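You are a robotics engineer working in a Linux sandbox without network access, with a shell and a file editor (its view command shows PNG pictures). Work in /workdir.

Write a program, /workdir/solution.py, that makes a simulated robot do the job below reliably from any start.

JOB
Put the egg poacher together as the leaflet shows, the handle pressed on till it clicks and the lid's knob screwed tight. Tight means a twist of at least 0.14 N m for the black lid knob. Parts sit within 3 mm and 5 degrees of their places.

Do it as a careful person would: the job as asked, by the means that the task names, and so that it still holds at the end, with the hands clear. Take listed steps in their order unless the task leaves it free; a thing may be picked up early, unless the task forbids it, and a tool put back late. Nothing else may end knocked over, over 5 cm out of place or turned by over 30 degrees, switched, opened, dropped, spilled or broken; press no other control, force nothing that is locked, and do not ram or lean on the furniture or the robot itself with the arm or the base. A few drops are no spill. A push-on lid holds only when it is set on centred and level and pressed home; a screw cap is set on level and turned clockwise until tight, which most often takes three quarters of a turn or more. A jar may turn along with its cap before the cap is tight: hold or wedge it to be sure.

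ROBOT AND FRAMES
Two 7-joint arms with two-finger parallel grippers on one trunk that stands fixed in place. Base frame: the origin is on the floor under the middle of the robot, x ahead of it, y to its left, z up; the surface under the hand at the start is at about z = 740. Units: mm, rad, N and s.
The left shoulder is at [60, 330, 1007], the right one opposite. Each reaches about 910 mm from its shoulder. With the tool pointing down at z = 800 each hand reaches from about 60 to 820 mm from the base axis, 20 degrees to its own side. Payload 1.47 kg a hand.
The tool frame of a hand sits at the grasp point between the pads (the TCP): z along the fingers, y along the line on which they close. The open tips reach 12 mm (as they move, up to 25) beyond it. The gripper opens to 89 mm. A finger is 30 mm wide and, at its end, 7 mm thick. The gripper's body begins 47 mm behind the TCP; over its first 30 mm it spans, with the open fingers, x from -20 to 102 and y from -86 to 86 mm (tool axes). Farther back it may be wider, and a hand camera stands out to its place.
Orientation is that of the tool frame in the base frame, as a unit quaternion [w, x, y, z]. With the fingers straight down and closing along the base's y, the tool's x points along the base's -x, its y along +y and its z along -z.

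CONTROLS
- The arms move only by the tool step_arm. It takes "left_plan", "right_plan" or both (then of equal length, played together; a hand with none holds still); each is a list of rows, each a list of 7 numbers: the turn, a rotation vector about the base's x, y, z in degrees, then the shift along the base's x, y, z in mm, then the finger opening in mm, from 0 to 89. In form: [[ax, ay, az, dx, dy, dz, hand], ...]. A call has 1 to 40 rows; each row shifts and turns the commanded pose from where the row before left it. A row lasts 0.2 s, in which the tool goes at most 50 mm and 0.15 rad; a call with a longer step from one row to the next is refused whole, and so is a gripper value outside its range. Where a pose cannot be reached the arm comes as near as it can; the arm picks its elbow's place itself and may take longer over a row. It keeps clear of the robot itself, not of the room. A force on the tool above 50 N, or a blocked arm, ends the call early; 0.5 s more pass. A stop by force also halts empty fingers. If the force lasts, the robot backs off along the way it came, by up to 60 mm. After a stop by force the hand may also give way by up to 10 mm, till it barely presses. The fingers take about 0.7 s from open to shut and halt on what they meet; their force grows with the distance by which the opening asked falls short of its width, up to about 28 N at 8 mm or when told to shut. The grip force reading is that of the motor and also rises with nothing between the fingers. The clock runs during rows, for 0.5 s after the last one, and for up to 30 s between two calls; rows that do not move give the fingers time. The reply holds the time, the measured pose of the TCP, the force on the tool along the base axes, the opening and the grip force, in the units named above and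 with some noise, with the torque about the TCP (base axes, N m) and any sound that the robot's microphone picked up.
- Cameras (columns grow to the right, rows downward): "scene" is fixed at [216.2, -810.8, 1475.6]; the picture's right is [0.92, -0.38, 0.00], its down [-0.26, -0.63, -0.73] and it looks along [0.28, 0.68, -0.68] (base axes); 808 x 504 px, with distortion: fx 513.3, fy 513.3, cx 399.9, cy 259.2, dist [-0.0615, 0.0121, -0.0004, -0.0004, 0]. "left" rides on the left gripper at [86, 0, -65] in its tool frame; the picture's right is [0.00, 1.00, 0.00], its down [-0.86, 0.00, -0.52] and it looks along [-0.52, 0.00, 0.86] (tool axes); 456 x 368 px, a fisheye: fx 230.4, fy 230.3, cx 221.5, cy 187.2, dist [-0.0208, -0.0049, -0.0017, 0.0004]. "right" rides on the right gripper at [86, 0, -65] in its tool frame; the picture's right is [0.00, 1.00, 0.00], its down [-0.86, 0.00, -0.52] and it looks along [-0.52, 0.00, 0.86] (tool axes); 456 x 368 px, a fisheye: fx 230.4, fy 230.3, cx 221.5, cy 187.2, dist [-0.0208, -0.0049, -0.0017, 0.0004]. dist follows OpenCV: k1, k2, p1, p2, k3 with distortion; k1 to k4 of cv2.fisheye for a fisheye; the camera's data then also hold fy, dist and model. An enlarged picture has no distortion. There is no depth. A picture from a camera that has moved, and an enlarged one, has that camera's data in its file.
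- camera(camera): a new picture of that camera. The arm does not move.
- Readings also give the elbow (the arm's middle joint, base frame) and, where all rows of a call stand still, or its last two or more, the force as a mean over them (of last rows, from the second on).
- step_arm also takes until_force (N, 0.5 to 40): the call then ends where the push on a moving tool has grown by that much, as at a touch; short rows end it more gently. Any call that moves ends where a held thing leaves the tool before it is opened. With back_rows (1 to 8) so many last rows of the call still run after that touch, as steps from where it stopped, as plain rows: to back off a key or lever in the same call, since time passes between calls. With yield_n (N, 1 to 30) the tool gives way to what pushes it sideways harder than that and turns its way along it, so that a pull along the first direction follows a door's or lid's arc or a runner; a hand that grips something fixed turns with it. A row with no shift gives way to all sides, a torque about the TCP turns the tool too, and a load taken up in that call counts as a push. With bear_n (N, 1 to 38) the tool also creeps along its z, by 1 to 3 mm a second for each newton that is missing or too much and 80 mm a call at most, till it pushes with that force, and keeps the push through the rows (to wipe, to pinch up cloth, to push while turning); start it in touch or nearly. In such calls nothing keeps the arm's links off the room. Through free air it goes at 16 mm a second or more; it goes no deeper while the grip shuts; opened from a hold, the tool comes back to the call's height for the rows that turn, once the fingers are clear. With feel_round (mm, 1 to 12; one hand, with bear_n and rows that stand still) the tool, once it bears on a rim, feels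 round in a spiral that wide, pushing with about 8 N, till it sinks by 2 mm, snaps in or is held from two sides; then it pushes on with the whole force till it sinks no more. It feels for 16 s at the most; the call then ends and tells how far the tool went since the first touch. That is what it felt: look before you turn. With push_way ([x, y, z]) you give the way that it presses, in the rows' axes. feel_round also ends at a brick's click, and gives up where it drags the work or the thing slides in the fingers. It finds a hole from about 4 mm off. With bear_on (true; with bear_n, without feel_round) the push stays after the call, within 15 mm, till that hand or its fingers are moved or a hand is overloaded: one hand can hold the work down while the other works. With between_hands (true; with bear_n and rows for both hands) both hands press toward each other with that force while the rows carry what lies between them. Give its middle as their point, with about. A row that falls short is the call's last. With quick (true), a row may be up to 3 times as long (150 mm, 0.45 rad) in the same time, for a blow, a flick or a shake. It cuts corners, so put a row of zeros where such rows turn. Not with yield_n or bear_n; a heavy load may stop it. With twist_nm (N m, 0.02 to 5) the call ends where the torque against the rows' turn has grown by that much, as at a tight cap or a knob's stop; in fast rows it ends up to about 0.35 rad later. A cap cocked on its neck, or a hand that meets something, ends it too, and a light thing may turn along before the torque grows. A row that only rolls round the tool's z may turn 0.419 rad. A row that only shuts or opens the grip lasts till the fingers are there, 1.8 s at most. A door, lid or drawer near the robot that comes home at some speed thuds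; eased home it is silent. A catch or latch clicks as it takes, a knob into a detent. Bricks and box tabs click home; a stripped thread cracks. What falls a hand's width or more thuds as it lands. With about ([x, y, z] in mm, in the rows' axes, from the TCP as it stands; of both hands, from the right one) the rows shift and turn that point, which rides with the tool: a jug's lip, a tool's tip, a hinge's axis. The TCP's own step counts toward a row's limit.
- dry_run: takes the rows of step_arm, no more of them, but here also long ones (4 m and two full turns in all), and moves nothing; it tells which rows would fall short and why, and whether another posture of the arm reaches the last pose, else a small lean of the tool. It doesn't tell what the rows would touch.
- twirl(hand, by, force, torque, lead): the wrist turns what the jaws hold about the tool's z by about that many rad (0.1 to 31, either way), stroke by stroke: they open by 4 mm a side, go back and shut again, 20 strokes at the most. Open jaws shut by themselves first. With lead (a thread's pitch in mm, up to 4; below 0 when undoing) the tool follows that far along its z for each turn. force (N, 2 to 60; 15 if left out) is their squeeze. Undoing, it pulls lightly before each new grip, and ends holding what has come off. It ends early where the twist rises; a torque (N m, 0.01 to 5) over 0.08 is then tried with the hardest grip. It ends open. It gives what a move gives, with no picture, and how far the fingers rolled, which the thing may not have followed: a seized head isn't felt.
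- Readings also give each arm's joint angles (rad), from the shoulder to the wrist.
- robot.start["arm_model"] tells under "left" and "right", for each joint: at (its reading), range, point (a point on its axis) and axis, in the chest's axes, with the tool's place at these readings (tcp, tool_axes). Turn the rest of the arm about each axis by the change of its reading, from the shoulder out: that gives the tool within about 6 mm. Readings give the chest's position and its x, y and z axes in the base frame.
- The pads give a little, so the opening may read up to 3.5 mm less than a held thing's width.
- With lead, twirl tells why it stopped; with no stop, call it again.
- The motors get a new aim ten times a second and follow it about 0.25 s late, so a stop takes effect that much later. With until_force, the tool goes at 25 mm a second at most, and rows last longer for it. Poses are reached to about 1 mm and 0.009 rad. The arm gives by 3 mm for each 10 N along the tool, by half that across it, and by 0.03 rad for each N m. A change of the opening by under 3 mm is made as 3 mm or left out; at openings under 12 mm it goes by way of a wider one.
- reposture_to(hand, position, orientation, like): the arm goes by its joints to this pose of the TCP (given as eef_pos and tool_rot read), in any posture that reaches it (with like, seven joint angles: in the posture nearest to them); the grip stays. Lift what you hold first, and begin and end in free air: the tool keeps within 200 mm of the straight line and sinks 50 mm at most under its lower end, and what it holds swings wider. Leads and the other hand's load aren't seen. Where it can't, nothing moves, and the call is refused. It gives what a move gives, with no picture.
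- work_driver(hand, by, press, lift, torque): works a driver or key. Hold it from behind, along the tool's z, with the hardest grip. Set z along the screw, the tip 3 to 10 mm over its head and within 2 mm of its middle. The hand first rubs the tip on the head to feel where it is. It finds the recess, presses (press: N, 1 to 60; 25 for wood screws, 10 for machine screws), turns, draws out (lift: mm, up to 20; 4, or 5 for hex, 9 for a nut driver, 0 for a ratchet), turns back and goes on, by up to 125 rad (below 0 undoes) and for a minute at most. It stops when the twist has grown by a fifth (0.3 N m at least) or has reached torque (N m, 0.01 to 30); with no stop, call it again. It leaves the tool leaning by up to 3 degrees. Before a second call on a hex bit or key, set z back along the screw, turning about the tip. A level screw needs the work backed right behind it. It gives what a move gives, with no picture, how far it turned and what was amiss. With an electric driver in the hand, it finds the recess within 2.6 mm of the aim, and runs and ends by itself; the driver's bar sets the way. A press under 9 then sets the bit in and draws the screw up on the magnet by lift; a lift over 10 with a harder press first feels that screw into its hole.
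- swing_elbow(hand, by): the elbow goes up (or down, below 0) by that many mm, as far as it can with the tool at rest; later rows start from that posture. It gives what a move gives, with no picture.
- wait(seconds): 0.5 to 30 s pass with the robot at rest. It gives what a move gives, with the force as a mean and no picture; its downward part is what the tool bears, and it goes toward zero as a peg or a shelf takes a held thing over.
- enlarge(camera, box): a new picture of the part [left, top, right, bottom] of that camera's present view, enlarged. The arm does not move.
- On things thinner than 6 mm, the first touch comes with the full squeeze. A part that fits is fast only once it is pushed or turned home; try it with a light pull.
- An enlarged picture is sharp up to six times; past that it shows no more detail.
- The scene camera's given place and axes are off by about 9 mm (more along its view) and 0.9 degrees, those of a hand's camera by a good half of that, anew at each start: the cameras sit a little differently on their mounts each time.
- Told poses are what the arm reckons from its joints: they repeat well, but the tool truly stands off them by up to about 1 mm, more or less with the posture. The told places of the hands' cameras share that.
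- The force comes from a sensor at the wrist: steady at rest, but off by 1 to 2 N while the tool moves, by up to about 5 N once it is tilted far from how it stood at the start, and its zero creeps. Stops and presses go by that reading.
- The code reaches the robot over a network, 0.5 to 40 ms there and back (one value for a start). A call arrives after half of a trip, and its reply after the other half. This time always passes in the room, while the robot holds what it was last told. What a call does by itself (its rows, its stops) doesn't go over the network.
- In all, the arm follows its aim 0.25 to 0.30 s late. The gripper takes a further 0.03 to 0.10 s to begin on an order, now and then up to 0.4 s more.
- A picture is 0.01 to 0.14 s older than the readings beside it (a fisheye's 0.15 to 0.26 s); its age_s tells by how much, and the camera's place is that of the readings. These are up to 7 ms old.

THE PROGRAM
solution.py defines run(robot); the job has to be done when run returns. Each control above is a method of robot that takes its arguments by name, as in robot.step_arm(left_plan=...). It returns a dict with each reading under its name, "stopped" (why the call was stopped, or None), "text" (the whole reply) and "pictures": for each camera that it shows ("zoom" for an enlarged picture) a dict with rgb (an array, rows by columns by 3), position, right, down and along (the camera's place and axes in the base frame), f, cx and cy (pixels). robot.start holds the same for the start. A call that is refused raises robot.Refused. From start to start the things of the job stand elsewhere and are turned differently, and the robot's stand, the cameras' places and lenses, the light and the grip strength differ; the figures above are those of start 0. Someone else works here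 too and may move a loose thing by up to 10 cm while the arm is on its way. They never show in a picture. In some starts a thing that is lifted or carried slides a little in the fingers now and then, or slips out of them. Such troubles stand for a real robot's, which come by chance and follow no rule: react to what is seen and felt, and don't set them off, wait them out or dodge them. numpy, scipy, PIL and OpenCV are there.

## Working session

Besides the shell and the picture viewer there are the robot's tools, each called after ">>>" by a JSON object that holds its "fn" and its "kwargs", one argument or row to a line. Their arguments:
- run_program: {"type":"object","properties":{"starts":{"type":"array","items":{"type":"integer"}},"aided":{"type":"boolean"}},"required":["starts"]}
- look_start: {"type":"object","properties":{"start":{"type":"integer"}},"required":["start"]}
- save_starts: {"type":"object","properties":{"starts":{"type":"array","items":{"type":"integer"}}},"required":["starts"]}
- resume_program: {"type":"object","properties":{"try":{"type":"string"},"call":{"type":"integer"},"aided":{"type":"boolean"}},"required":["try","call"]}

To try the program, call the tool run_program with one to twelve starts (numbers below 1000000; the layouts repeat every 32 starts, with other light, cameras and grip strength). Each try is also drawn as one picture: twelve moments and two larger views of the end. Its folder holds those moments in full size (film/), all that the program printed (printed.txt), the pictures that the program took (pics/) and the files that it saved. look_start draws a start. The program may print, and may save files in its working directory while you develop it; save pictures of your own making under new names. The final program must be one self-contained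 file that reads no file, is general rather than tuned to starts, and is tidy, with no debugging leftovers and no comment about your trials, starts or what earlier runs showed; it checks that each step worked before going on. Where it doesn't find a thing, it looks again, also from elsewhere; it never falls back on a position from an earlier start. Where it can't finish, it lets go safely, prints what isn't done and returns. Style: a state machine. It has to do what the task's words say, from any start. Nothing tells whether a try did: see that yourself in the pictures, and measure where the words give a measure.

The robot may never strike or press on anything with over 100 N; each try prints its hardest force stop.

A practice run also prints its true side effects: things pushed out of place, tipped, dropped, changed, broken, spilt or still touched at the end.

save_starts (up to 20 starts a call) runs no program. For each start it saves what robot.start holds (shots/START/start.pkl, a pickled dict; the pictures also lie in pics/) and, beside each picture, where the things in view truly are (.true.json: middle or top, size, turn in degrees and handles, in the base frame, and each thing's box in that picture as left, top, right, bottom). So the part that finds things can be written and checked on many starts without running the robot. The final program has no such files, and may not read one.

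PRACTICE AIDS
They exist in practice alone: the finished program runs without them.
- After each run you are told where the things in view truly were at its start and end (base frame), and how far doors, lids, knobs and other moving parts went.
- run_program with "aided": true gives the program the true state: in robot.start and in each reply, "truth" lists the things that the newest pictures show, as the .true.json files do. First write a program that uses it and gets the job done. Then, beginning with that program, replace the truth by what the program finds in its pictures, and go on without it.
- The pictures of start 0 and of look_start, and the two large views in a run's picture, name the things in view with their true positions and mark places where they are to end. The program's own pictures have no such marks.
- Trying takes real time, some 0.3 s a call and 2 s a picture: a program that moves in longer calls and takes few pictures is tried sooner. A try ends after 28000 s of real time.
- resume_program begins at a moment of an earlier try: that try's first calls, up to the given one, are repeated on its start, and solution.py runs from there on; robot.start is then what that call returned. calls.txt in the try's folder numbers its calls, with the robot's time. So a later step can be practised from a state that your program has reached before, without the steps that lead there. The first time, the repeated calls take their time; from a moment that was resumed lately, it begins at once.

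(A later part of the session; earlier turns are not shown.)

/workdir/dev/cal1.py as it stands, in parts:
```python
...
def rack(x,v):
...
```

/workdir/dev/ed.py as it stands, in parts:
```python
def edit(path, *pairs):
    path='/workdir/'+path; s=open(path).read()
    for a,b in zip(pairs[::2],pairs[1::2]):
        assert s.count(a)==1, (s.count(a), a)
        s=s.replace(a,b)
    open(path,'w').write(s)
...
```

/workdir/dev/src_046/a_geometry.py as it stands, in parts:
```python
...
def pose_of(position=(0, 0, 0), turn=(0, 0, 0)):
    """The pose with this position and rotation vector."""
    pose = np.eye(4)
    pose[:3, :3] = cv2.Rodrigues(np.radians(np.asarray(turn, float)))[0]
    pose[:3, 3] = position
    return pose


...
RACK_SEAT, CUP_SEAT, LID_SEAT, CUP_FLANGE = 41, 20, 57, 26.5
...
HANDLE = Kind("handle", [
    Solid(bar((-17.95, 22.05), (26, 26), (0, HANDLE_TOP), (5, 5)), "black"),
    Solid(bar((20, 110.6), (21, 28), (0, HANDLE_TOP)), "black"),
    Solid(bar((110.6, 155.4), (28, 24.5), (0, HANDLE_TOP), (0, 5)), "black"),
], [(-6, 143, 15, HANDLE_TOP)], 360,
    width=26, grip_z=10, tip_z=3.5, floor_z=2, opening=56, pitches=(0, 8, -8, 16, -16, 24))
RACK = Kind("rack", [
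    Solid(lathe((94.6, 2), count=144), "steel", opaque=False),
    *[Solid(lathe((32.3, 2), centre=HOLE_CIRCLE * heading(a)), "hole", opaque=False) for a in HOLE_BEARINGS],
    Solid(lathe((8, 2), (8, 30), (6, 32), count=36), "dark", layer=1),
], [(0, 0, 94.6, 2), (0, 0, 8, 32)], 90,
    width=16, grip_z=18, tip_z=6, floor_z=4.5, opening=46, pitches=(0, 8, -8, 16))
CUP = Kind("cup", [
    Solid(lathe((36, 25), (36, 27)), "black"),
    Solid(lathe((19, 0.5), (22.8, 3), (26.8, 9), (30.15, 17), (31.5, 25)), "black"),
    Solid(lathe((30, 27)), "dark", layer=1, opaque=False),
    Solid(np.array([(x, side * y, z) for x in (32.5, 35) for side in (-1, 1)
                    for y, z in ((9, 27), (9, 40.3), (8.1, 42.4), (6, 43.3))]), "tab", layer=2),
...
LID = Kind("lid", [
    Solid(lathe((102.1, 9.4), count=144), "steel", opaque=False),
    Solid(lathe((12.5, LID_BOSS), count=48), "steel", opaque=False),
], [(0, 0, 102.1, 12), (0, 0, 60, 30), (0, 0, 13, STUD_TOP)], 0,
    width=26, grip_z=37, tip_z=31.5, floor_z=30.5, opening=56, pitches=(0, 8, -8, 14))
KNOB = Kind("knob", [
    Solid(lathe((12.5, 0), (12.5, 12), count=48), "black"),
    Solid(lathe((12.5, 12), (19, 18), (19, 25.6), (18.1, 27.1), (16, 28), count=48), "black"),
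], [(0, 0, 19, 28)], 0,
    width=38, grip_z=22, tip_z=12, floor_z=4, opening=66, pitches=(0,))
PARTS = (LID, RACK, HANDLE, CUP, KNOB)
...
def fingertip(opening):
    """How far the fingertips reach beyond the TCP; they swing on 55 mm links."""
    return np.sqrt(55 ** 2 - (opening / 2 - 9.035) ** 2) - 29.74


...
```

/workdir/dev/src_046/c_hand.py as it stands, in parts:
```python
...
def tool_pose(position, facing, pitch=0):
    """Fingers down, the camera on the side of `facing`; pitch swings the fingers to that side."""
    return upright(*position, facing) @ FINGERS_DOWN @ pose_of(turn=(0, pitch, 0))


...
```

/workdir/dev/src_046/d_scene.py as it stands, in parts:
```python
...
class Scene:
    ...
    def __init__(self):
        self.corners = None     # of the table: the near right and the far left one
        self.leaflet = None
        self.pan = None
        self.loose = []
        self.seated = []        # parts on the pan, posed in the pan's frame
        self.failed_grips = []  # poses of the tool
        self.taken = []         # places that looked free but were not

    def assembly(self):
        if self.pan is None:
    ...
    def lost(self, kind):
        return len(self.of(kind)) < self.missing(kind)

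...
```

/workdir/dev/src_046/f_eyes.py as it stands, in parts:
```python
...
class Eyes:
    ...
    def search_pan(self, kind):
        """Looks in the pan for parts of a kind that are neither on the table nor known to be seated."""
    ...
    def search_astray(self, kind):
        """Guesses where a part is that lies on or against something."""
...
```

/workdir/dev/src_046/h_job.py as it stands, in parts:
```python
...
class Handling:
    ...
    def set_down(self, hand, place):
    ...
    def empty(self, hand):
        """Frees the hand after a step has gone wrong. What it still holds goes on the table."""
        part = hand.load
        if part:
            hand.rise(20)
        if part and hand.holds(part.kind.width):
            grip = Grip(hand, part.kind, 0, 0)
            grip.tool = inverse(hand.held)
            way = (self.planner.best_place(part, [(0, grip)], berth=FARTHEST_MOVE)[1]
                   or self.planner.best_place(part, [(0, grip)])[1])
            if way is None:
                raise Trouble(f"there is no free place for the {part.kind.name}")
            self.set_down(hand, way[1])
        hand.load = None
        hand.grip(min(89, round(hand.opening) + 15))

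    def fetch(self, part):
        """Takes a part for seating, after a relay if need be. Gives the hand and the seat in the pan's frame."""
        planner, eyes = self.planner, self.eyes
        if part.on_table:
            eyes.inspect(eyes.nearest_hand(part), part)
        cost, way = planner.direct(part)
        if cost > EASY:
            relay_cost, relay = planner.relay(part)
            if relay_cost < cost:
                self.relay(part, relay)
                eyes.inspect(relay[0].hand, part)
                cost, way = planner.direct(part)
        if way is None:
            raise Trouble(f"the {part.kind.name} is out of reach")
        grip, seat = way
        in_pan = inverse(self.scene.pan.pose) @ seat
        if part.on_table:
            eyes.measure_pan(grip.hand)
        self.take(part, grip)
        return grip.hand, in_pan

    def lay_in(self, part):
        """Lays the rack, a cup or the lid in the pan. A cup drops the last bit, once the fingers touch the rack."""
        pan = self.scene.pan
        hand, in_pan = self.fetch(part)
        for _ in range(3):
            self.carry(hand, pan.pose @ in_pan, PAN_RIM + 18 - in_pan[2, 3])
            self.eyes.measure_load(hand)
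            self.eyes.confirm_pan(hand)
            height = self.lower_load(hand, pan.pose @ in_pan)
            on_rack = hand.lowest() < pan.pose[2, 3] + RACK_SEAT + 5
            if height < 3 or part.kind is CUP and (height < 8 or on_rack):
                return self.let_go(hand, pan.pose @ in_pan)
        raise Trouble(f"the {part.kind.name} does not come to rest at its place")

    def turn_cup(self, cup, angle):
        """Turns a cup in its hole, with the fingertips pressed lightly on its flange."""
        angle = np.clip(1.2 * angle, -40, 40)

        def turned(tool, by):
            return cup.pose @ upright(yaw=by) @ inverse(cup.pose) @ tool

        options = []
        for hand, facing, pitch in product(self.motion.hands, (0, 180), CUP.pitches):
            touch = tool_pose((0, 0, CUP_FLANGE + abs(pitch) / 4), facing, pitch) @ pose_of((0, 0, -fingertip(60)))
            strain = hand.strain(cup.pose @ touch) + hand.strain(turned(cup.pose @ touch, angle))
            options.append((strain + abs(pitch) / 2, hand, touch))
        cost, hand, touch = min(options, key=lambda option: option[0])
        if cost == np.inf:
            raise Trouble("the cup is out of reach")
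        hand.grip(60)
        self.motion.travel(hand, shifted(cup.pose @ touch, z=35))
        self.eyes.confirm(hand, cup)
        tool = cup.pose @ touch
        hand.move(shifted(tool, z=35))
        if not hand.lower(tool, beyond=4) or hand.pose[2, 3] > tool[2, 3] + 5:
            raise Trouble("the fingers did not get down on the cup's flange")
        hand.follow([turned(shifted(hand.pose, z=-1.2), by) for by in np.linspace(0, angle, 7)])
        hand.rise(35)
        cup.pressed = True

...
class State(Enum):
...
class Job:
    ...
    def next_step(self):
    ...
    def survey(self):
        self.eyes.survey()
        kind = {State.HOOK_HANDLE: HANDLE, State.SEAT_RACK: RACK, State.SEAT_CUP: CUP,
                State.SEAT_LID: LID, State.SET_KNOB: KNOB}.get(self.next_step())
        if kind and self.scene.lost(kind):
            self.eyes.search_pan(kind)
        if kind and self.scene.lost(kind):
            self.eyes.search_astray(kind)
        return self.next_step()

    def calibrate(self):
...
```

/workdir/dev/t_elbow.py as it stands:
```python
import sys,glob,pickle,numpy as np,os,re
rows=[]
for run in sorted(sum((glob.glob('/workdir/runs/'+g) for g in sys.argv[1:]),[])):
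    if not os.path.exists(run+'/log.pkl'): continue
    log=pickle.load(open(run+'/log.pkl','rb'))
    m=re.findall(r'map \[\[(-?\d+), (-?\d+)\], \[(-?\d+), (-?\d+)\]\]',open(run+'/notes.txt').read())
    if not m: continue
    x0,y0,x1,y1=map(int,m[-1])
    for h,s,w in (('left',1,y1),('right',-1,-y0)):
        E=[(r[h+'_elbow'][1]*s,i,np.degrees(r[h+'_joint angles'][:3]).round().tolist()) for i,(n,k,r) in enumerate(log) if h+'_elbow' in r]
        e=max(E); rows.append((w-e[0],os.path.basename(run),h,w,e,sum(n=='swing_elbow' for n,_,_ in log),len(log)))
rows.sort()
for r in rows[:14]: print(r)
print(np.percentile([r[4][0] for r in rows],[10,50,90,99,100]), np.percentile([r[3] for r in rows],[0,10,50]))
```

>>> {"fn": "run_program", "kwargs": {
  "starts": [143,144,145,146,147,148,149,178,179,180,181,160],
  "aided": true
}}

```text
start 143: the program ran to its end; ended at 638 s after 384 calls; force stops 0; side effects: none; picture: runs/046_start143/film.png
truly, at the start (base frame, mm): steel poaching pan middle [595.0, -2.0, 772.0], turned -47.0 degrees; cup rack middle [477.0, -190.0, 756.0], turned -74.0 degrees; black poaching cup middle [736.0, 116.0, 761.0], turned -11.0 degrees; black poaching cup middle [840.0, 312.0, 761.0], turned -81.0 degrees; black poaching cup middle [680.0, 419.0, 761.0], turned -179.0 degrees; black poaching cup middle [373.0, 455.0, 761.0], turned -62.0 degrees; glass poacher lid middle [565.0, 255.0, 766.0], turned -90.0 degrees; black lid knob middle [609.0, -419.0, 754.0], turned -102.0 degrees; clip-on pan handle middle [815.0, -304.0, 749.0], turned 28.0 degrees
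truly, at the end (base frame, mm): steel poaching pan middle [597.0, 1.0, 772.0], turned -46.0 degrees; cup rack middle [581.0, 17.0, 797.0], turned -46.0 degrees; black poaching cup middle [635.0, 16.0, 781.0], turned -1.0 degrees; black poaching cup middle [579.0, -37.0, 781.0], turned -91.0 degrees; black poaching cup middle [582.0, 71.0, 781.0], turned 89.0 degrees; black poaching cup middle [527.0, 19.0, 781.0], turned 179.0 degrees; glass poacher lid middle [581.0, 18.0, 823.0], turned -109.0 degrees; black lid knob middle [581.0, 18.0, 853.0], turned -59.0 degrees; clip-on pan handle middle [719.0, -125.0, 799.0], turned -46.0 degrees
[384] The egg poacher is put together.
[384] end; cpu 20

start 144: the program ran to its end; ended at 706 s after 416 calls; force stops 0; side effects: none; picture: runs/046_start144/film.png
truly, at the start (base frame, mm): steel poaching pan middle [638.0, -102.0, 772.0], turned -45.0 degrees; cup rack middle [528.0, -292.0, 756.0], turned -72.0 degrees; black poaching cup middle [750.0, 15.0, 761.0], turned -38.0 degrees; black poaching cup middle [788.0, 208.0, 761.0], turned -89.0 degrees; black poaching cup middle [661.0, 394.0, 761.0], turned -5.0 degrees; black poaching cup middle [495.0, 383.0, 761.0], turned 27.0 degrees; glass poacher lid middle [593.0, 201.0, 766.0], turned -90.0 degrees; black lid knob middle [748.0, -541.0, 754.0], turned -157.0 degrees; clip-on pan handle middle [599.0, -465.0, 749.0], turned -15.0 degrees
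truly, at the end (base frame, mm): steel poaching pan middle [639.0, -102.0, 772.0], turned -45.0 degrees; cup rack middle [623.0, -86.0, 797.0], turned -44.0 degrees; black poaching cup middle [622.0, -140.0, 781.0], turned -90.0 degrees; black poaching cup middle [677.0, -85.0, 781.0], turned 0.0 degrees; black poaching cup middle [569.0, -86.0, 781.0], turned -180.0 degrees; black poaching cup middle [622.0, -31.0, 781.0], turned 90.0 degrees; glass poacher lid middle [622.0, -85.0, 823.0], turned -104.0 degrees; black lid knob middle [622.0, -85.0, 853.0], turned -139.0 degrees; clip-on pan handle middle [763.0, -225.0, 799.0], turned -45.0 degrees
[416] The egg poacher is put together.
[416] end; cpu 21

start 145: the program ran to its end; ended at 614 s after 367 calls; force stops 0; side effects: none; picture: runs/046_start145/film.png
truly, at the start (base frame, mm): steel poaching pan middle [583.0, -7.0, 772.0], turned -46.0 degrees; cup rack middle [430.0, -142.0, 756.0], turned -84.0 degrees; black poaching cup middle [736.0, 93.0, 761.0], turned 1.0 degrees; black poaching cup middle [730.0, 295.0, 761.0], turned -114.0 degrees; black poaching cup middle [886.0, 414.0, 761.0], turned -37.0 degrees; black poaching cup middle [487.0, 470.0, 761.0], turned -179.0 degrees; glass poacher lid middle [541.0, 287.0, 766.0], turned -79.0 degrees; black lid knob middle [674.0, -289.0, 754.0], turned -116.0 degrees; clip-on pan handle middle [750.0, -388.0, 749.0], turned -3.0 degrees
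truly, at the end (base frame, mm): steel poaching pan middle [583.0, -5.0, 772.0], turned -46.0 degrees; cup rack middle [567.0, 12.0, 797.0], turned -46.0 degrees; black poaching cup middle [621.0, 12.0, 781.0], turned 0.0 degrees; black poaching cup middle [514.0, 13.0, 781.0], turned 179.0 degrees; black poaching cup middle [566.0, -42.0, 781.0], turned -91.0 degrees; black poaching cup middle [568.0, 65.0, 781.0], turned 90.0 degrees; glass poacher lid middle [566.0, 12.0, 823.0], turned -97.0 degrees; black lid knob middle [566.0, 12.0, 853.0], turned -77.0 degrees; clip-on pan handle middle [706.0, -130.0, 799.0], turned -46.0 degrees
[367] The egg poacher is put together.
[367] end; cpu 20

start 146: the program ran to its end; ended at 622 s after 372 calls; force stops 0; side effects: none; picture: runs/046_start146/film.png
truly, at the start (base frame, mm): steel poaching pan middle [528.0, -52.0, 772.0], turned -37.0 degrees; cup rack middle [580.0, -337.0, 756.0], turned 85.0 degrees; black poaching cup middle [728.0, 255.0, 761.0], turned -160.0 degrees; black poaching cup middle [783.0, 370.0, 761.0], turned 29.0 degrees; black poaching cup middle [663.0, 375.0, 761.0], turned 28.0 degrees; black poaching cup middle [498.0, 432.0, 761.0], turned -39.0 degrees; glass poacher lid middle [565.0, 205.0, 766.0], turned -90.0 degrees; black lid knob middle [736.0, -319.0, 754.0], turned -81.0 degrees; clip-on pan handle middle [582.0, -529.0, 749.0], turned -21.0 degrees
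truly, at the end (base frame, mm): steel poaching pan middle [530.0, -52.0, 772.0], turned -37.0 degrees; cup rack middle [510.0, -38.0, 797.0], turned 143.0 degrees; black poaching cup middle [458.0, -45.0, 781.0], turned -172.0 degrees; black poaching cup middle [504.0, 16.0, 781.0], turned 98.0 degrees; black poaching cup middle [565.0, -30.0, 781.0], turned 8.0 degrees; black poaching cup middle [520.0, -92.0, 781.0], turned -81.0 degrees; glass poacher lid middle [511.0, -37.0, 823.0], turned -127.0 degrees; black lid knob middle [511.0, -37.0, 853.0], turned -58.0 degrees; clip-on pan handle middle [671.0, -156.0, 799.0], turned -36.0 degrees
[372] The egg poacher is put together.
[372] end; cpu 21

start 147: the program ran to its end; ended at 958 s after 549 calls; force stops 0; side effects: none; picture: runs/046_start147/film.png
truly, at the start (base frame, mm): steel poaching pan middle [659.0, -57.0, 772.0], turned -52.0 degrees; cup rack middle [746.0, -341.0, 756.0], turned -173.0 degrees; black poaching cup middle [748.0, 49.0, 761.0], turned -10.0 degrees; black poaching cup middle [853.0, 297.0, 761.0], turned -96.0 degrees; black poaching cup middle [739.0, 406.0, 761.0], turned -82.0 degrees; black poaching cup middle [547.0, 384.0, 761.0], turned -173.0 degrees; glass poacher lid middle [615.0, 205.0, 766.0], turned -90.0 degrees; black lid knob middle [716.0, -506.0, 754.0], turned 165.0 degrees; clip-on pan handle middle [480.0, -543.0, 749.0], turned 174.0 degrees
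truly, at the end (base frame, mm): steel poaching pan middle [661.0, -54.0, 772.0], turned -51.0 degrees; cup rack middle [646.0, -35.0, 797.0], turned 129.0 degrees; black poaching cup middle [641.0, -90.0, 781.0], turned -96.0 degrees; black poaching cup middle [699.0, -42.0, 781.0], turned -6.0 degrees; black poaching cup middle [652.0, 17.0, 781.0], turned 84.0 degrees; black poaching cup middle [593.0, -31.0, 781.0], turned 173.0 degrees; glass poacher lid middle [647.0, -35.0, 823.0], turned -119.0 degrees; black lid knob middle [647.0, -35.0, 853.0], turned -164.0 degrees; clip-on pan handle middle [771.0, -191.0, 799.0], turned -51.0 degrees
[69] MAKE_ROOM: stopped in row 10 (right hand): the held thing left the tool; the commanded pose is now the measured one
[143] SEAT_RACK: no rack is found
[412] SEAT_LID: stopped in row 6 (left hand): the held thing left the tool; the commanded pose is now the measured one
[549] The egg poacher is put together.
[549] end; cpu 47

start 148: the program ran to its end; ended at 751 s after 438 calls; force stops 0; side effects: none; picture: runs/046_start148/film.png
truly, at the start (base frame, mm): steel poaching pan middle [539.0, -112.0, 772.0], turned -37.0 degrees; cup rack middle [534.0, -300.0, 756.0], turned -39.0 degrees; black poaching cup middle [707.0, 145.0, 761.0], turned 2.0 degrees; black poaching cup middle [817.0, 214.0, 761.0], turned 46.0 degrees; black poaching cup middle [685.0, 374.0, 761.0], turned -92.0 degrees; black poaching cup middle [494.0, 387.0, 761.0], turned 150.0 degrees; glass poacher lid middle [543.0, 201.0, 766.0], turned -86.0 degrees; black lid knob middle [797.0, -461.0, 754.0], turned 78.0 degrees; clip-on pan handle middle [578.0, -555.0, 749.0], turned -89.0 degrees
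truly, at the end (base frame, mm): steel poaching pan middle [539.0, -112.0, 772.0], turned -37.0 degrees; cup rack middle [521.0, -97.0, 797.0], turned -37.0 degrees; black poaching cup middle [574.0, -90.0, 781.0], turned 8.0 degrees; black poaching cup middle [527.0, -151.0, 781.0], turned -82.0 degrees; black poaching cup middle [467.0, -105.0, 781.0], turned -172.0 degrees; black poaching cup middle [514.0, -45.0, 781.0], turned 98.0 degrees; glass poacher lid middle [521.0, -97.0, 823.0], turned -123.0 degrees; black lid knob middle [521.0, -97.0, 853.0], turned 44.0 degrees; clip-on pan handle middle [679.0, -217.0, 799.0], turned -37.0 degrees
[67] HOOK_HANDLE: the handle is not where it was expected
[79] STAND_UP: the handle is not where it was expected
[438] The egg poacher is put together.
[438] end; cpu 30

start 149: the program ran to its end; ended at 756 s after 443 calls; force stops 0; side effects: none; picture: runs/046_start149/film.png
truly, at the start (base frame, mm): steel poaching pan middle [593.0, -51.0, 772.0], turned -46.0 degrees; cup rack middle [544.0, -267.0, 756.0], turned -78.0 degrees; black poaching cup middle [694.0, 32.0, 761.0], turned -31.0 degrees; black poaching cup middle [767.0, 413.0, 761.0], turned -174.0 degrees; black poaching cup middle [613.0, 444.0, 761.0], turned -27.0 degrees; black poaching cup middle [395.0, 358.0, 761.0], turned -2.0 degrees; glass poacher lid middle [565.0, 205.0, 766.0], turned -90.0 degrees; black lid knob middle [829.0, -187.0, 754.0], turned -127.0 degrees; clip-on pan handle middle [690.0, -454.0, 749.0], turned -11.0 degrees
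truly, at the end (base frame, mm): steel poaching pan middle [593.0, -49.0, 772.0], turned -45.0 degrees; cup rack middle [576.0, -32.0, 797.0], turned -45.0 degrees; black poaching cup middle [523.0, -32.0, 781.0], turned 180.0 degrees; black poaching cup middle [631.0, -33.0, 781.0], turned 0.0 degrees; black poaching cup middle [577.0, 22.0, 781.0], turned 90.0 degrees; black poaching cup middle [577.0, -87.0, 781.0], turned -90.0 degrees; glass poacher lid middle [577.0, -32.0, 823.0], turned -106.0 degrees; black lid knob middle [577.0, -32.0, 853.0], turned 156.0 degrees; clip-on pan handle middle [716.0, -174.0, 799.0], turned -45.0 degrees
[138] SEAT_CUP: the cup is not where it was expected
[152] STAND_UP: the cup is not where it was expected
[443] The egg poacher is put together.
[443] end; cpu 38

start 178: the program ran to its end; ended at 633 s after 378 calls; force stops 0; side effects: none; picture: runs/046_start178/film.png
truly, at the start (base frame, mm): steel poaching pan middle [528.0, -52.0, 772.0], turned -37.0 degrees; cup rack middle [580.0, -337.0, 756.0], turned 85.0 degrees; black poaching cup middle [728.0, 255.0, 761.0], turned -160.0 degrees; black poaching cup middle [783.0, 370.0, 761.0], turned 29.0 degrees; black poaching cup middle [663.0, 375.0, 761.0], turned 28.0 degrees; black poaching cup middle [498.0, 432.0, 761.0], turned -39.0 degrees; glass poacher lid middle [565.0, 205.0, 766.0], turned -90.0 degrees; black lid knob middle [736.0, -319.0, 754.0], turned -81.0 degrees; clip-on pan handle middle [582.0, -529.0, 749.0], turned -21.0 degrees
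truly, at the end (base frame, mm): steel poaching pan middle [528.0, -52.0, 772.0], turned -36.0 degrees; cup rack middle [510.0, -38.0, 797.0], turned 143.0 degrees; black poaching cup middle [457.0, -46.0, 781.0], turned -172.0 degrees; black poaching cup middle [502.0, 16.0, 781.0], turned 98.0 degrees; black poaching cup middle [563.0, -29.0, 781.0], turned 9.0 degrees; black poaching cup middle [519.0, -92.0, 781.0], turned -81.0 degrees; glass poacher lid middle [510.0, -37.0, 823.0], turned -127.0 degrees; black lid knob middle [510.0, -37.0, 853.0], turned -59.0 degrees; clip-on pan handle middle [669.0, -156.0, 799.0], turned -36.0 degrees
[378] The egg poacher is put together.
[378] end; cpu 22

start 179: the program ran to its end; ended at 998 s after 594 calls; force stops 0; side effects: none; picture: runs/046_start179/film.png
truly, at the start (base frame, mm): steel poaching pan middle [659.0, -57.0, 772.0], turned -52.0 degrees; cup rack middle [746.0, -341.0, 756.0], turned -173.0 degrees; black poaching cup middle [748.0, 49.0, 761.0], turned -10.0 degrees; black poaching cup middle [853.0, 297.0, 761.0], turned -96.0 degrees; black poaching cup middle [739.0, 406.0, 761.0], turned -82.0 degrees; black poaching cup middle [547.0, 384.0, 761.0], turned -173.0 degrees; glass poacher lid middle [615.0, 205.0, 766.0], turned -90.0 degrees; black lid knob middle [716.0, -506.0, 754.0], turned 165.0 degrees; clip-on pan handle middle [480.0, -543.0, 749.0], turned 174.0 degrees
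truly, at the end (base frame, mm): steel poaching pan middle [662.0, -55.0, 772.0], turned -52.0 degrees; cup rack middle [649.0, -37.0, 797.0], turned -53.0 degrees; black poaching cup middle [640.0, -91.0, 781.0], turned -97.0 degrees; black poaching cup middle [702.0, -44.0, 781.0], turned -6.0 degrees; black poaching cup middle [655.0, 16.0, 781.0], turned 83.0 degrees; black poaching cup middle [594.0, -30.0, 781.0], turned 173.0 degrees; glass poacher lid middle [649.0, -37.0, 823.0], turned 167.0 degrees; black lid knob middle [649.0, -37.0, 853.0], turned -159.0 degrees; clip-on pan handle middle [770.0, -194.0, 799.0], turned -52.0 degrees
[77] MAKE_ROOM: stopped in row 8 (right hand): the held thing left the tool; the commanded pose is now the measured one
[135] HOOK_HANDLE: stopped in row 6 (right hand): the held thing left the tool; the commanded pose is now the measured one
[397] SEAT_LID: stopped in row 11 (left hand): the held thing left the tool; the commanded pose is now the measured one
[594] The egg poacher is put together.
[594] end; cpu 44

start 180: the program ran to its end; ended at 727 s after 421 calls; force stops 0; side effects: none; picture: runs/046_start180/film.png
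truly, at the start (base frame, mm): steel poaching pan middle [539.0, -112.0, 772.0], turned -37.0 degrees; cup rack middle [534.0, -300.0, 756.0], turned -39.0 degrees; black poaching cup middle [707.0, 145.0, 761.0], turned 2.0 degrees; black poaching cup middle [817.0, 214.0, 761.0], turned 46.0 degrees; black poaching cup middle [685.0, 374.0, 761.0], turned -92.0 degrees; black poaching cup middle [494.0, 387.0, 761.0], turned 150.0 degrees; glass poacher lid middle [543.0, 201.0, 766.0], turned -86.0 degrees; black lid knob middle [797.0, -461.0, 754.0], turned 78.0 degrees; clip-on pan handle middle [578.0, -555.0, 749.0], turned -89.0 degrees
truly, at the end (base frame, mm): steel poaching pan middle [539.0, -113.0, 772.0], turned -37.0 degrees; cup rack middle [520.0, -98.0, 797.0], turned -37.0 degrees; black poaching cup middle [575.0, -91.0, 781.0], turned 8.0 degrees; black poaching cup middle [527.0, -151.0, 781.0], turned -82.0 degrees; black poaching cup middle [468.0, -106.0, 781.0], turned -172.0 degrees; black poaching cup middle [512.0, -46.0, 781.0], turned 98.0 degrees; glass poacher lid middle [522.0, -98.0, 823.0], turned -127.0 degrees; black lid knob middle [522.0, -98.0, 853.0], turned 66.0 degrees; clip-on pan handle middle [679.0, -218.0, 799.0], turned -37.0 degrees
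[275] SET_KNOB: the knob is not where it was expected
[286] STAND_UP: the knob is not where it was expected
[421] The egg poacher is put together.
[421] end; cpu 33

start 181: the program ran to its end; ended at 720 s after 432 calls; force stops 0; side effects: none; picture: runs/046_start181/film.png
truly, at the start (base frame, mm): steel poaching pan middle [593.0, -51.0, 772.0], turned -46.0 degrees; cup rack middle [544.0, -267.0, 756.0], turned -78.0 degrees; black poaching cup middle [694.0, 32.0, 761.0], turned -31.0 degrees; black poaching cup middle [767.0, 413.0, 761.0], turned -174.0 degrees; black poaching cup middle [613.0, 444.0, 761.0], turned -27.0 degrees; black poaching cup middle [395.0, 358.0, 761.0], turned -2.0 degrees; glass poacher lid middle [565.0, 205.0, 766.0], turned -90.0 degrees; black lid knob middle [829.0, -187.0, 754.0], turned -127.0 degrees; clip-on pan handle middle [690.0, -454.0, 749.0], turned -11.0 degrees
truly, at the end (base frame, mm): steel poaching pan middle [592.0, -49.0, 772.0], turned -45.0 degrees; cup rack middle [576.0, -33.0, 797.0], turned -44.0 degrees; black poaching cup middle [522.0, -33.0, 781.0], turned -180.0 degrees; black poaching cup middle [575.0, 22.0, 781.0], turned 90.0 degrees; black poaching cup middle [630.0, -34.0, 781.0], turned 0.0 degrees; black poaching cup middle [577.0, -87.0, 781.0], turned -90.0 degrees; glass poacher lid middle [576.0, -32.0, 823.0], turned -110.0 degrees; black lid knob middle [576.0, -32.0, 853.0], turned 156.0 degrees; clip-on pan handle middle [716.0, -173.0, 799.0], turned -45.0 degrees
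[71] HOOK_HANDLE: stopped in row 4 (right hand): the held thing left the tool; the commanded pose is now the measured one
[432] The egg poacher is put together.
[432] end; cpu 25

start 160: the program ran to its end; ended at 638 s after 378 calls; force stops 0; side effects: none; picture: runs/046_start160/film.png
truly, at the start (base frame, mm): steel poaching pan middle [614.0, -53.0, 772.0], turned -51.0 degrees; cup rack middle [564.0, -221.0, 756.0], turned -50.0 degrees; black poaching cup middle [714.0, 110.0, 761.0], turned -56.0 degrees; black poaching cup middle [718.0, 261.0, 761.0], turned 68.0 degrees; black poaching cup middle [643.0, 393.0, 761.0], turned 9.0 degrees; black poaching cup middle [462.0, 410.0, 761.0], turned -142.0 degrees; glass poacher lid middle [510.0, 212.0, 766.0], turned -93.0 degrees; black lid knob middle [640.0, -413.0, 754.0], turned 78.0 degrees; clip-on pan handle middle [517.0, -510.0, 749.0], turned 148.0 degrees
truly, at the end (base frame, mm): steel poaching pan middle [616.0, -53.0, 772.0], turned -50.0 degrees; cup rack middle [602.0, -35.0, 797.0], turned -50.0 degrees; black poaching cup middle [598.0, -90.0, 781.0], turned -96.0 degrees; black poaching cup middle [655.0, -41.0, 781.0], turned -5.0 degrees; black poaching cup middle [606.0, 20.0, 781.0], turned 84.0 degrees; black poaching cup middle [548.0, -31.0, 781.0], turned 175.0 degrees; glass poacher lid middle [601.0, -34.0, 823.0], turned -115.0 degrees; black lid knob middle [601.0, -34.0, 853.0], turned 116.0 degrees; clip-on pan handle middle [729.0, -187.0, 799.0], turned -50.0 degrees
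[119] SEAT_RACK: stopped in row 7 (right hand): the held thing left the tool; the commanded pose is now the measured one
[378] The egg poacher is put together.
[378] end; cpu 23
```

```bash
cd /workdir/runs; for r in 147 179 148; do echo == $r; grep -h "tilted \[(\|astray\|inspect_doubtful\|!!\|rescue\|map \|relay\|heard" 046_start$r/notes.txt | sed 's/map \[\[.*\[(.pan/map (pan/' | cut -c1-230; done; cd ../dev; python3 slips.py '046*' | cut -c1-200; python3 t_jumps.py '046*' | cut -c1-150; python3 t_elbow.py '046*' | head -3
```

```text
== 147
[28] map (pan', 645, -38), ('lid', 615, 208), ('rack', 742, -335), ('handle', 551, -540), ('cup', 740, 405), ('cup', 855, 295), ('cup', 548, 385), ('cup', 748, 50), ('knob', 712, -498)]
[56] map (pan', 648, -38), ('lid', 615, 205), ('rack', 748, -340), ('handle', 549, -545), ('cup', 738, 405), ('cup', 852, 298), ('cup', 548, 382), ('cup', 748, 50), ('knob', 718, -505)]
[60] rack relay 0.7 right f345 p0 a0 s0 -> [430.  30.] yaw 60
[69] !! MAKE_ROOM: stopped in row 10 (right hand): the held thing left the tool; the commanded pose is now the measured one
[95] tilted [('cup rack', [615.0, -208.0, 791.0], 22)]
[95] map (pan', 645, -38), ('lid', 615, 205), ('handle', 549, -545), ('cup', 548, 382), ('cup', 738, 405), ('cup', 850, 298), ('cup', 745, 52), ('knob', 718, -505)]
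[139]    heard snap
[143] !! SEAT_RACK: no rack is found
[168] tilted [('cup rack', [615.0, -211.0, 790.0], 22)]
[168] map (pan', 645, -38), ('lid', 615, 205), ('cup', 738, 405), ('cup', 548, 382), ('cup', 850, 295), ('cup', 748, 50), ('knob', 718, -502)]
[172] astray rack (array([ 615., -205.,  778.]), 25, 'err [-1.2 -0.7  2.7] yaw -31.0 tilt 22/25')
[182]   fit#13 inspect_doubtful rack q 0.95 n 2373 moved [ 0.1  0.2 -0.1] [-0.4  0.2  2.3] err [0.5 1.2 1.2] yaw -0.2 tilt 22/22
[182] rack relay 0.3 right f240 p0 a0 s0 -> [430.  60.] yaw 180
[182] rack rescue w16 right f240 p0 a0 s0 -> [430.  60.] yaw 180
[223] tilted [('cup rack', [615.0, -211.0, 790.0], 22), ('cup rack', [615.0, -211.0, 820.0], 22)]
[223] map (pan', 645, -38), ('lid', 615, 205), ('rack', 430, 60), ('cup', 738, 405), ('cup', 548, 382), ('cup', 852, 298), ('cup', 748, 48), ('knob', 718, -502)]
[305] cup relay 9.2 right f45 p20 a0 s0 -> [430.   0.] yaw -60
[356] cup relay 3.5 left f75 p30 a0 s0 -> [430.   0.] yaw -30
[412] !! SEAT_LID: stopped in row 6 (left hand): the held thing left the tool; the commanded pose is now the measured one
[438] map (pan', 645, -38), ('lid', 615, 205), ('knob', 718, -505)]
[549] !! The egg poacher is put together.
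[549] !! end; cpu 47
== 179
[33] map (pan', 645, -38), ('lid', 615, 208), ('rack', 748, -340), ('handle', 554, -545), ('cup', 738, 408), ('cup', 548, 385), ('cup', 850, 298), ('cup', 745, 50), ('knob', 720, -502)]
[64] map (pan', 645, -38), ('lid', 615, 208), ('rack', 748, -342), ('handle', 549, -547), ('cup', 548, 385), ('cup', 740, 408), ('cup', 852, 298), ('cup', 748, 50), ('knob', 718, -505)]
[68] rack relay 0.7 right f345 p0 a0 s0 -> [430.  60.] yaw 60
[77] !! MAKE_ROOM: stopped in row 8 (right hand): the held thing left the tool; the commanded pose is now the measured one
[103] map (pan', 645, -38), ('lid', 615, 208), ('rack', 660, -245), ('handle', 549, -547), ('cup', 548, 385), ('cup', 738, 405), ('cup', 848, 298), ('cup', 745, 50), ('knob', 718, -505)]
[105] rack relay 0.0 right f285 p0 a0 s0 -> [430.  60.] yaw 120
[135] !! HOOK_HANDLE: stopped in row 6 (right hand): the held thing left the tool; the commanded pose is now the measured one
[166] map (pan', 648, -38), ('lid', 615, 205), ('rack', 430, 60), ('handle', 551, -545), ('cup', 548, 385), ('cup', 740, 408), ('cup', 852, 295), ('cup', 748, 50), ('knob', 718, -505)]
[208]    heard snap
[292] cup relay 10.0 right f45 p20 a0 s0 -> [430.   0.] yaw -60
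[339] cup relay 3.5 left f75 p30 a0 s0 -> [430.   0.] yaw -30
[397] !! SEAT_LID: stopped in row 11 (left hand): the held thing left the tool; the commanded pose is now the measured one
[423] map (pan', 645, -32), ('knob', 718, -505)]
[427] astray lid (array([645., -25., 796.]), 1, 'err [ 0.4 -0.3 -6.9] tilt 1/1')
[438]   fit#67 inspect_doubtful lid q 0.88 n 814 moved [-0.2 -0.1 -0.5] [ 0.1 -0.4  3.1] err [ 0.4 -0.3 -0.2] tilt 1/1
[438] lid relay 0.1 right f75 p0 a0 s0 -> [430.  60.] yaw -30
[438] lid rescue w26 right f75 p0 a0 s0 -> [430.  60.] yaw -30
[484] map (pan', 645, -38), ('lid', 432, 62), ('knob', 718, -508)]
[594] !! The egg poacher is put together.
[594] !! end; cpu 44
== 148
[27] map (pan', 522, -100), ('lid', 545, 205), ('rack', 535, -300), ('handle', 582, -621), ('cup', 682, 378), ('cup', 495, 388), ('cup', 812, 220), ('cup', 705, 148), ('knob', 798, -460)]
[56] map (pan', 522, -98), ('lid', 545, 202), ('rack', 535, -300), ('handle', 580, -621), ('cup', 688, 375), ('cup', 495, 388), ('cup', 708, 145), ('cup', 818, 218), ('knob', 798, -460)]
[67] !! HOOK_HANDLE: the handle is not where it was expected
[79]   fit#3 inspect_doubtful handle q 0.21 n 861 moved [-2.1  4.6  5.8] [-7.   0.1  2.9] err [30.1 39.2 12.8] yaw 0.6 tilt 0/53
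[79] !! STAND_UP: the handle is not where it was expected
[105] map (pan', 522, -98), ('lid', 545, 202), ('rack', 535, -300), ('handle', 520, -618), ('cup', 685, 375), ('cup', 495, 388), ('cup', 708, 148), ('cup', 818, 218), ('knob', 795, -458)]
[157]    heard snap
[263] cup relay 2.5 left f300 p20 a0 s0 -> [430.  60.] yaw -30
[333] knob relay 2.2 right f0 p20 a0 s0 -> [430.  30.] yaw -30
[438] !! The egg poacher is put together.
[438] !! end; cpu 30
046_start147 69 right t 124.7 since grip 4.6 grip at [ 747. -340.  772.] w 16.1 now [ 566. -129.  857.] op 9.6 row 10 / 12 [ -0.   0.   4. -23.  26.  -0.] None
     -> cup rack [ 615. -208.  791.] tilt 22 off [ 49. -79.]
046_start147 412 left t 718.5 since grip 1.4 grip at [612. 204. 798.] w 26.0 now [612. 204. 860.] op 19.5 row 6 / 7 [0. 0. 0. 0. 0. 0.] None
     -> glass poacher lid [615. 204. 766.] tilt 0 off [3. 0.]
046_start160 119 right t 213.4 since grip 3.7 grip at [ 564. -221.  771.] w 16.1 now [ 562. -231.  835.] op 9.6 row 7 / 7 [0. 0. 0. 0. 0. 0.] None
     -> cup rack [ 562. -234.  756.] tilt 0 off [ 0. -3.]
046_start179 77 right t 125.5 since grip 4.3 grip at [ 746. -342.  771.] w 15.9 now [ 609. -165.  857.] op 10.0 row 8 / 12 [ -0.   0.   4. -21.  27.  -0.] None
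     -> cup rack [ 659. -244.  756.] tilt 0 off [ 50. -79.]
046_start179 135 right t 224.7 since grip 1.5 grip at [ 548. -551.  768.] w 25.9 now [ 548. -551.  831.] op 19.6 row 6 / 7 [0. 0. 0. 0. 0. 0.] None
     -> clip-on pan handle [ 482. -543.  749.] tilt 0 off [-66.   8.]
046_start179 397 left t 662.4 since grip 5.0 grip at [612. 206. 798.] w 25.9 now [643. -38. 907.] op 19.6 row 11 / 14 [  0.   0.   0.   0.   0. -20.] None
     -> glass poacher lid [645. -25. 830.] tilt 1 off [ 2. 13.]
046_start181 71 right t 124.5 since grip 3.4 grip at [ 623. -440.  769.] w 25.9 now [ 626. -346.  840.] op 20.4 row 4 / 12 [-0. -0. -4.  1. 35.  3.] None
     -> clip-on pan handle [ 688. -437.  749.] tilt 0 off [ 62. -92.]
046_start143 ['handle@93-95 100mm turn 0']
046_start144 ['handle@73-75 97mm turn 0', 'knob@315-319 626mm turn 31']
046_start145 ['handle@74-76 98mm turn -1']
046_start146 ['handle@75-77 99mm turn -1']
046_start148 ['handle@63-67 52mm turn -5', 'handle@121-123 101mm turn 1', 'knob@341-344 614mm turn -30']
046_start149 ['handle@71-73 100mm turn -1', 'cup@138 91mm', 'knob@349-352 452mm turn 300']
046_start160 ['handle@74-76 99mm turn -1']
046_start178 ['handle@80-82 100mm turn 1']
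046_start179 ['rack@113-116 382mm turn 103']
046_start180 ['handle@72-74 99mm turn 1', 'knob@272-275 53mm turn 0', 'knob@324-327 651mm turn 0']
046_start181 ['handle@122-124 99mm turn -1', 'knob@337-342 455mm turn 300']
(156.10000000000002, '046_start145', 'left', 670, (513.9, 3, [82.0, -45.0, -46.0]), 7, 368)
(162.2, '046_start144', 'left', 570, (407.8, 162, [-27.0, 37.0, 26.0]), 6, 417)
(171.89999999999998, '046_start181', 'left', 620, (448.1, 176, [32.0, -36.0, -61.0]), 9, 433)
```

```bash
cd /workdir/dev; cat > tmp_e.py <<'EOF'
from ed import *
edit('src/d_scene.py',
'''        self.taken = []         # places that looked free but were not
''','''        self.taken = []         # places that looked free but were not
        self.dropped = None     # the kind of part that has just left the fingers
''')
edit('src/h_job.py',
'''            self.set_down(hand, way[1])
        hand.load = None
''','''            self.set_down(hand, way[1])
        elif part:
            self.scene.dropped = part.kind.original or part.kind
        hand.load = None
''',
'''        self.eyes.survey()
        kind = {State.HOOK_HANDLE: HANDLE, State.SEAT_RACK: RACK, State.SEAT_CUP: CUP,
                State.SEAT_LID: LID, State.SET_KNOB: KNOB}.get(self.next_step())
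        if kind and self.scene.lost(kind):
            self.eyes.search_pan(kind)
        if kind and self.scene.lost(kind):
            self.eyes.search_astray(kind)
        return self.next_step()
''','''        """Maps the table, and searches further if the part that is due, or a dropped one, is not on it."""
        scene = self.scene
        self.eyes.survey()
        due = {State.HOOK_HANDLE: HANDLE, State.SEAT_RACK: RACK, State.SEAT_CUP: CUP,
               State.SEAT_LID: LID, State.SET_KNOB: KNOB}.get(self.next_step())
        if due and scene.lost(due):
            self.eyes.search_pan(due)
        for kind in PARTS:
            if kind in (due, scene.dropped) and scene.lost(kind):
                self.eyes.search_astray(kind)
        scene.dropped = None
        return self.next_step()
''',
'''        """Takes a part for seating, after a relay if need be. Gives the hand and the seat in the pan's frame."""
''','''        """Takes a part, after a relay if need be. Gives the hand and the seat in the pan's frame."""
''',
'''        """Lays the rack, a cup or the lid in the pan. A cup drops the last bit, once the fingers touch the rack."""
''','''        """Lays the rack, a cup or the lid in the pan. A cup is let go once the fingers touch the rack."""
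''',
'''            touch = tool_pose((0, 0, CUP_FLANGE + abs(pitch) / 4), facing, pitch) @ pose_of((0, 0, -fingertip(60)))
''','''            touch = (tool_pose((0, 0, CUP_FLANGE + abs(pitch) / 4), facing, pitch)
                     @ pose_of((0, 0, -fingertip(60))))
''')
EOF
python3 tmp_e.py; cat ../src/*.py | awk 'length>108 {print length": "$0}'
```

```text
109:     *[Solid(lathe((32.3, 2), centre=HOLE_CIRCLE * heading(a)), "hole", opaque=False) for a in HOLE_BEARINGS],
112:         samples = {name: map_coordinates(channel, [grid[..., 1], grid[..., 0]], order=1, mode="nearest").mean(2)
114:         axes = [guess @ pivot @ pose_of((0, 0, along), (end, 0, 0)) for along in (-36, 0, 36) for end in (0, 180)]
110:     return best_fit(fit(nudged(pose, (0, 0, 0, 0, 0, spin), pivot), (3, 3, 0, 0, 0, 15 * bool(kind.symmetry)))
113:             return map_coordinates(layer, ((cells[:, :2] - [MAP_X[0, 0], MAP_Y[0, 0]]) / CELL).T, order=1).mean()
110:         return max(range(360), key=lambda yaw: mean(yaw, (-10, -5, 0, 5, 10)) - mean(yaw, (-22, -17, 17, 22)))
114:             count = 1 + int(max(np.linalg.norm(there[:3] - here[:3]) / speed, abs(there[6] - here[6]) / ROW_TURN))
109:         views = [self.look_down_on(hand, part, 35, side) for side in (front - 120, front, None, front + 120)]
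109:         fit = likeliest(*(fit_standing([view], self.pan_solids(), pan.pose, reach, 0.3) for reach in (0, 5)))
112:         kept = fit_outline([view], solids, part.pose, (3, 0, 0, 0, 0, 0), (3, 1.5, 1, 0.5, 2, 1.5 * spin), pads)
111:         slid = [fit_outline([view], solids, part.pose, ranges, (1, 1.5, 0.7 * ranges[2], 3, 8, 8 * spin), pads)
111:         room = min(self.scene.clearance(placed, obstacles), placed[points[:, 2] < -30, 2].min() - TABLE_Z - 10)
109:             poses = [trial.pose for trial in trials if trial.gap(pan) > 30 + berth and trial.gap(others) > 30
109:             options = sorted([option for option in options if option[0] < best[0]], key=lambda pair: pair[0])
112:                 cost = self.strain(hand, tool) + abs(pitch) / 5 + abs(hand.twist(tool)) / 300 + 0.7 * bool(rank)
110:         hand.move(hand.within_reach(shifted(hand.pose, z=max(30, LOWEST_TRAVEL - part.pose[2, 3]))), speed=15)
109:         elif part.kind is RACK and (distance > 1.8 or abs(angle) > 1.8) or part.kind is LID and distance > 4:
111:         """Runs the knob in with a light push, then tightens it with a push that keeps the lid from turning."""
```

```bash
cd /workdir; ls; ls dev; wc -l src/*.py; cat dev/build.sh; cat src/*.py | awk 'length>108'
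```

```text
__pycache__
dev
pics
runs
shots
solution.py
src
start0
build.sh
cal1.py
cal2.py
cal3.py
cal4.py
cmd.py
e1.py
ed.py
fits.py
geo.py
joints.py
layouts.py
lint.py
load.py
mont.py
op.py
slips.py
src_022
src_030
src_041
src_046
suffix.py
surveys.py
t_astray.py
t_below.py
t_blob.py
t_blob2.py
t_cal.py
t_dark.py
t_elbow.py
t_false.py
t_jumps.py
t_lean.py
t_load.py
t_log.py
t_map.py
t_maps.py
t_pan.py
t_plan.py
t_q.py
t_slide.py
t_slide2.py
t_slot.py
t_tumble.py
t_wedged.py
tmp_e.py
tmp_t.py
tr.py
x_drop.py
x_hdrop.py
x_hlate.py
x_late.py
x_lean.py
x_skip.py
x_stop.py
x_wedge.py
x_wedge2.py
xlib.py
  252 src/a_geometry.py
  524 src/b_vision.py
  240 src/c_hand.py
  149 src/d_scene.py
   58 src/e_motion.py
  247 src/f_eyes.py
  236 src/g_plan.py
  462 src/h_job.py
 2168 total
#!/bin/bash
# build.sh [extra files...]: solution.py = src + dev recorder + extras;  build.sh final: src only
cd /workdir
if [ "$1" = final ]; then cat src/*.py > solution.py; else cat src/*.py dev/suffix.py "$@" > solution.py; fi
python3 -m py_compile solution.py && wc -l solution.py
    *[Solid(lathe((32.3, 2), centre=HOLE_CIRCLE * heading(a)), "hole", opaque=False) for a in HOLE_BEARINGS],
        samples = {name: map_coordinates(channel, [grid[..., 1], grid[..., 0]], order=1, mode="nearest").mean(2)
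        axes = [guess @ pivot @ pose_of((0, 0, along), (end, 0, 0)) for along in (-36, 0, 36) for end in (0, 180)]
    return best_fit(fit(nudged(pose, (0, 0, 0, 0, 0, spin), pivot), (3, 3, 0, 0, 0, 15 * bool(kind.symmetry)))
            return map_coordinates(layer, ((cells[:, :2] - [MAP_X[0, 0], MAP_Y[0, 0]]) / CELL).T, order=1).mean()
        return max(range(360), key=lambda yaw: mean(yaw, (-10, -5, 0, 5, 10)) - mean(yaw, (-22, -17, 17, 22)))
            count = 1 + int(max(np.linalg.norm(there[:3] - here[:3]) / speed, abs(there[6] - here[6]) / ROW_TURN))
        views = [self.look_down_on(hand, part, 35, side) for side in (front - 120, front, None, front + 120)]
        fit = likeliest(*(fit_standing([view], self.pan_solids(), pan.pose, reach, 0.3) for reach in (0, 5)))
        kept = fit_outline([view], solids, part.pose, (3, 0, 0, 0, 0, 0), (3, 1.5, 1, 0.5, 2, 1.5 * spin), pads)
        slid = [fit_outline([view], solids, part.pose, ranges, (1, 1.5, 0.7 * ranges[2], 3, 8, 8 * spin), pads)
        room = min(self.scene.clearance(placed, obstacles), placed[points[:, 2] < -30, 2].min() - TABLE_Z - 10)
            poses = [trial.pose for trial in trials if trial.gap(pan) > 30 + berth and trial.gap(others) > 30
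            options = sorted([option for option in options if option[0] < best[0]], key=lambda pair: pair[0])
                cost = self.strain(hand, tool) + abs(pitch) / 5 + abs(hand.twist(tool)) / 300 + 0.7 * bool(rank)
        hand.move(hand.within_reach(shifted(hand.pose, z=max(30, LOWEST_TRAVEL - part.pose[2, 3]))), speed=15)
        elif part.kind is RACK and (distance > 1.8 or abs(angle) > 1.8) or part.kind is LID and distance > 4:
        """Runs the knob in with a light push, then tightens it with a push that keeps the lid from turning."""
```

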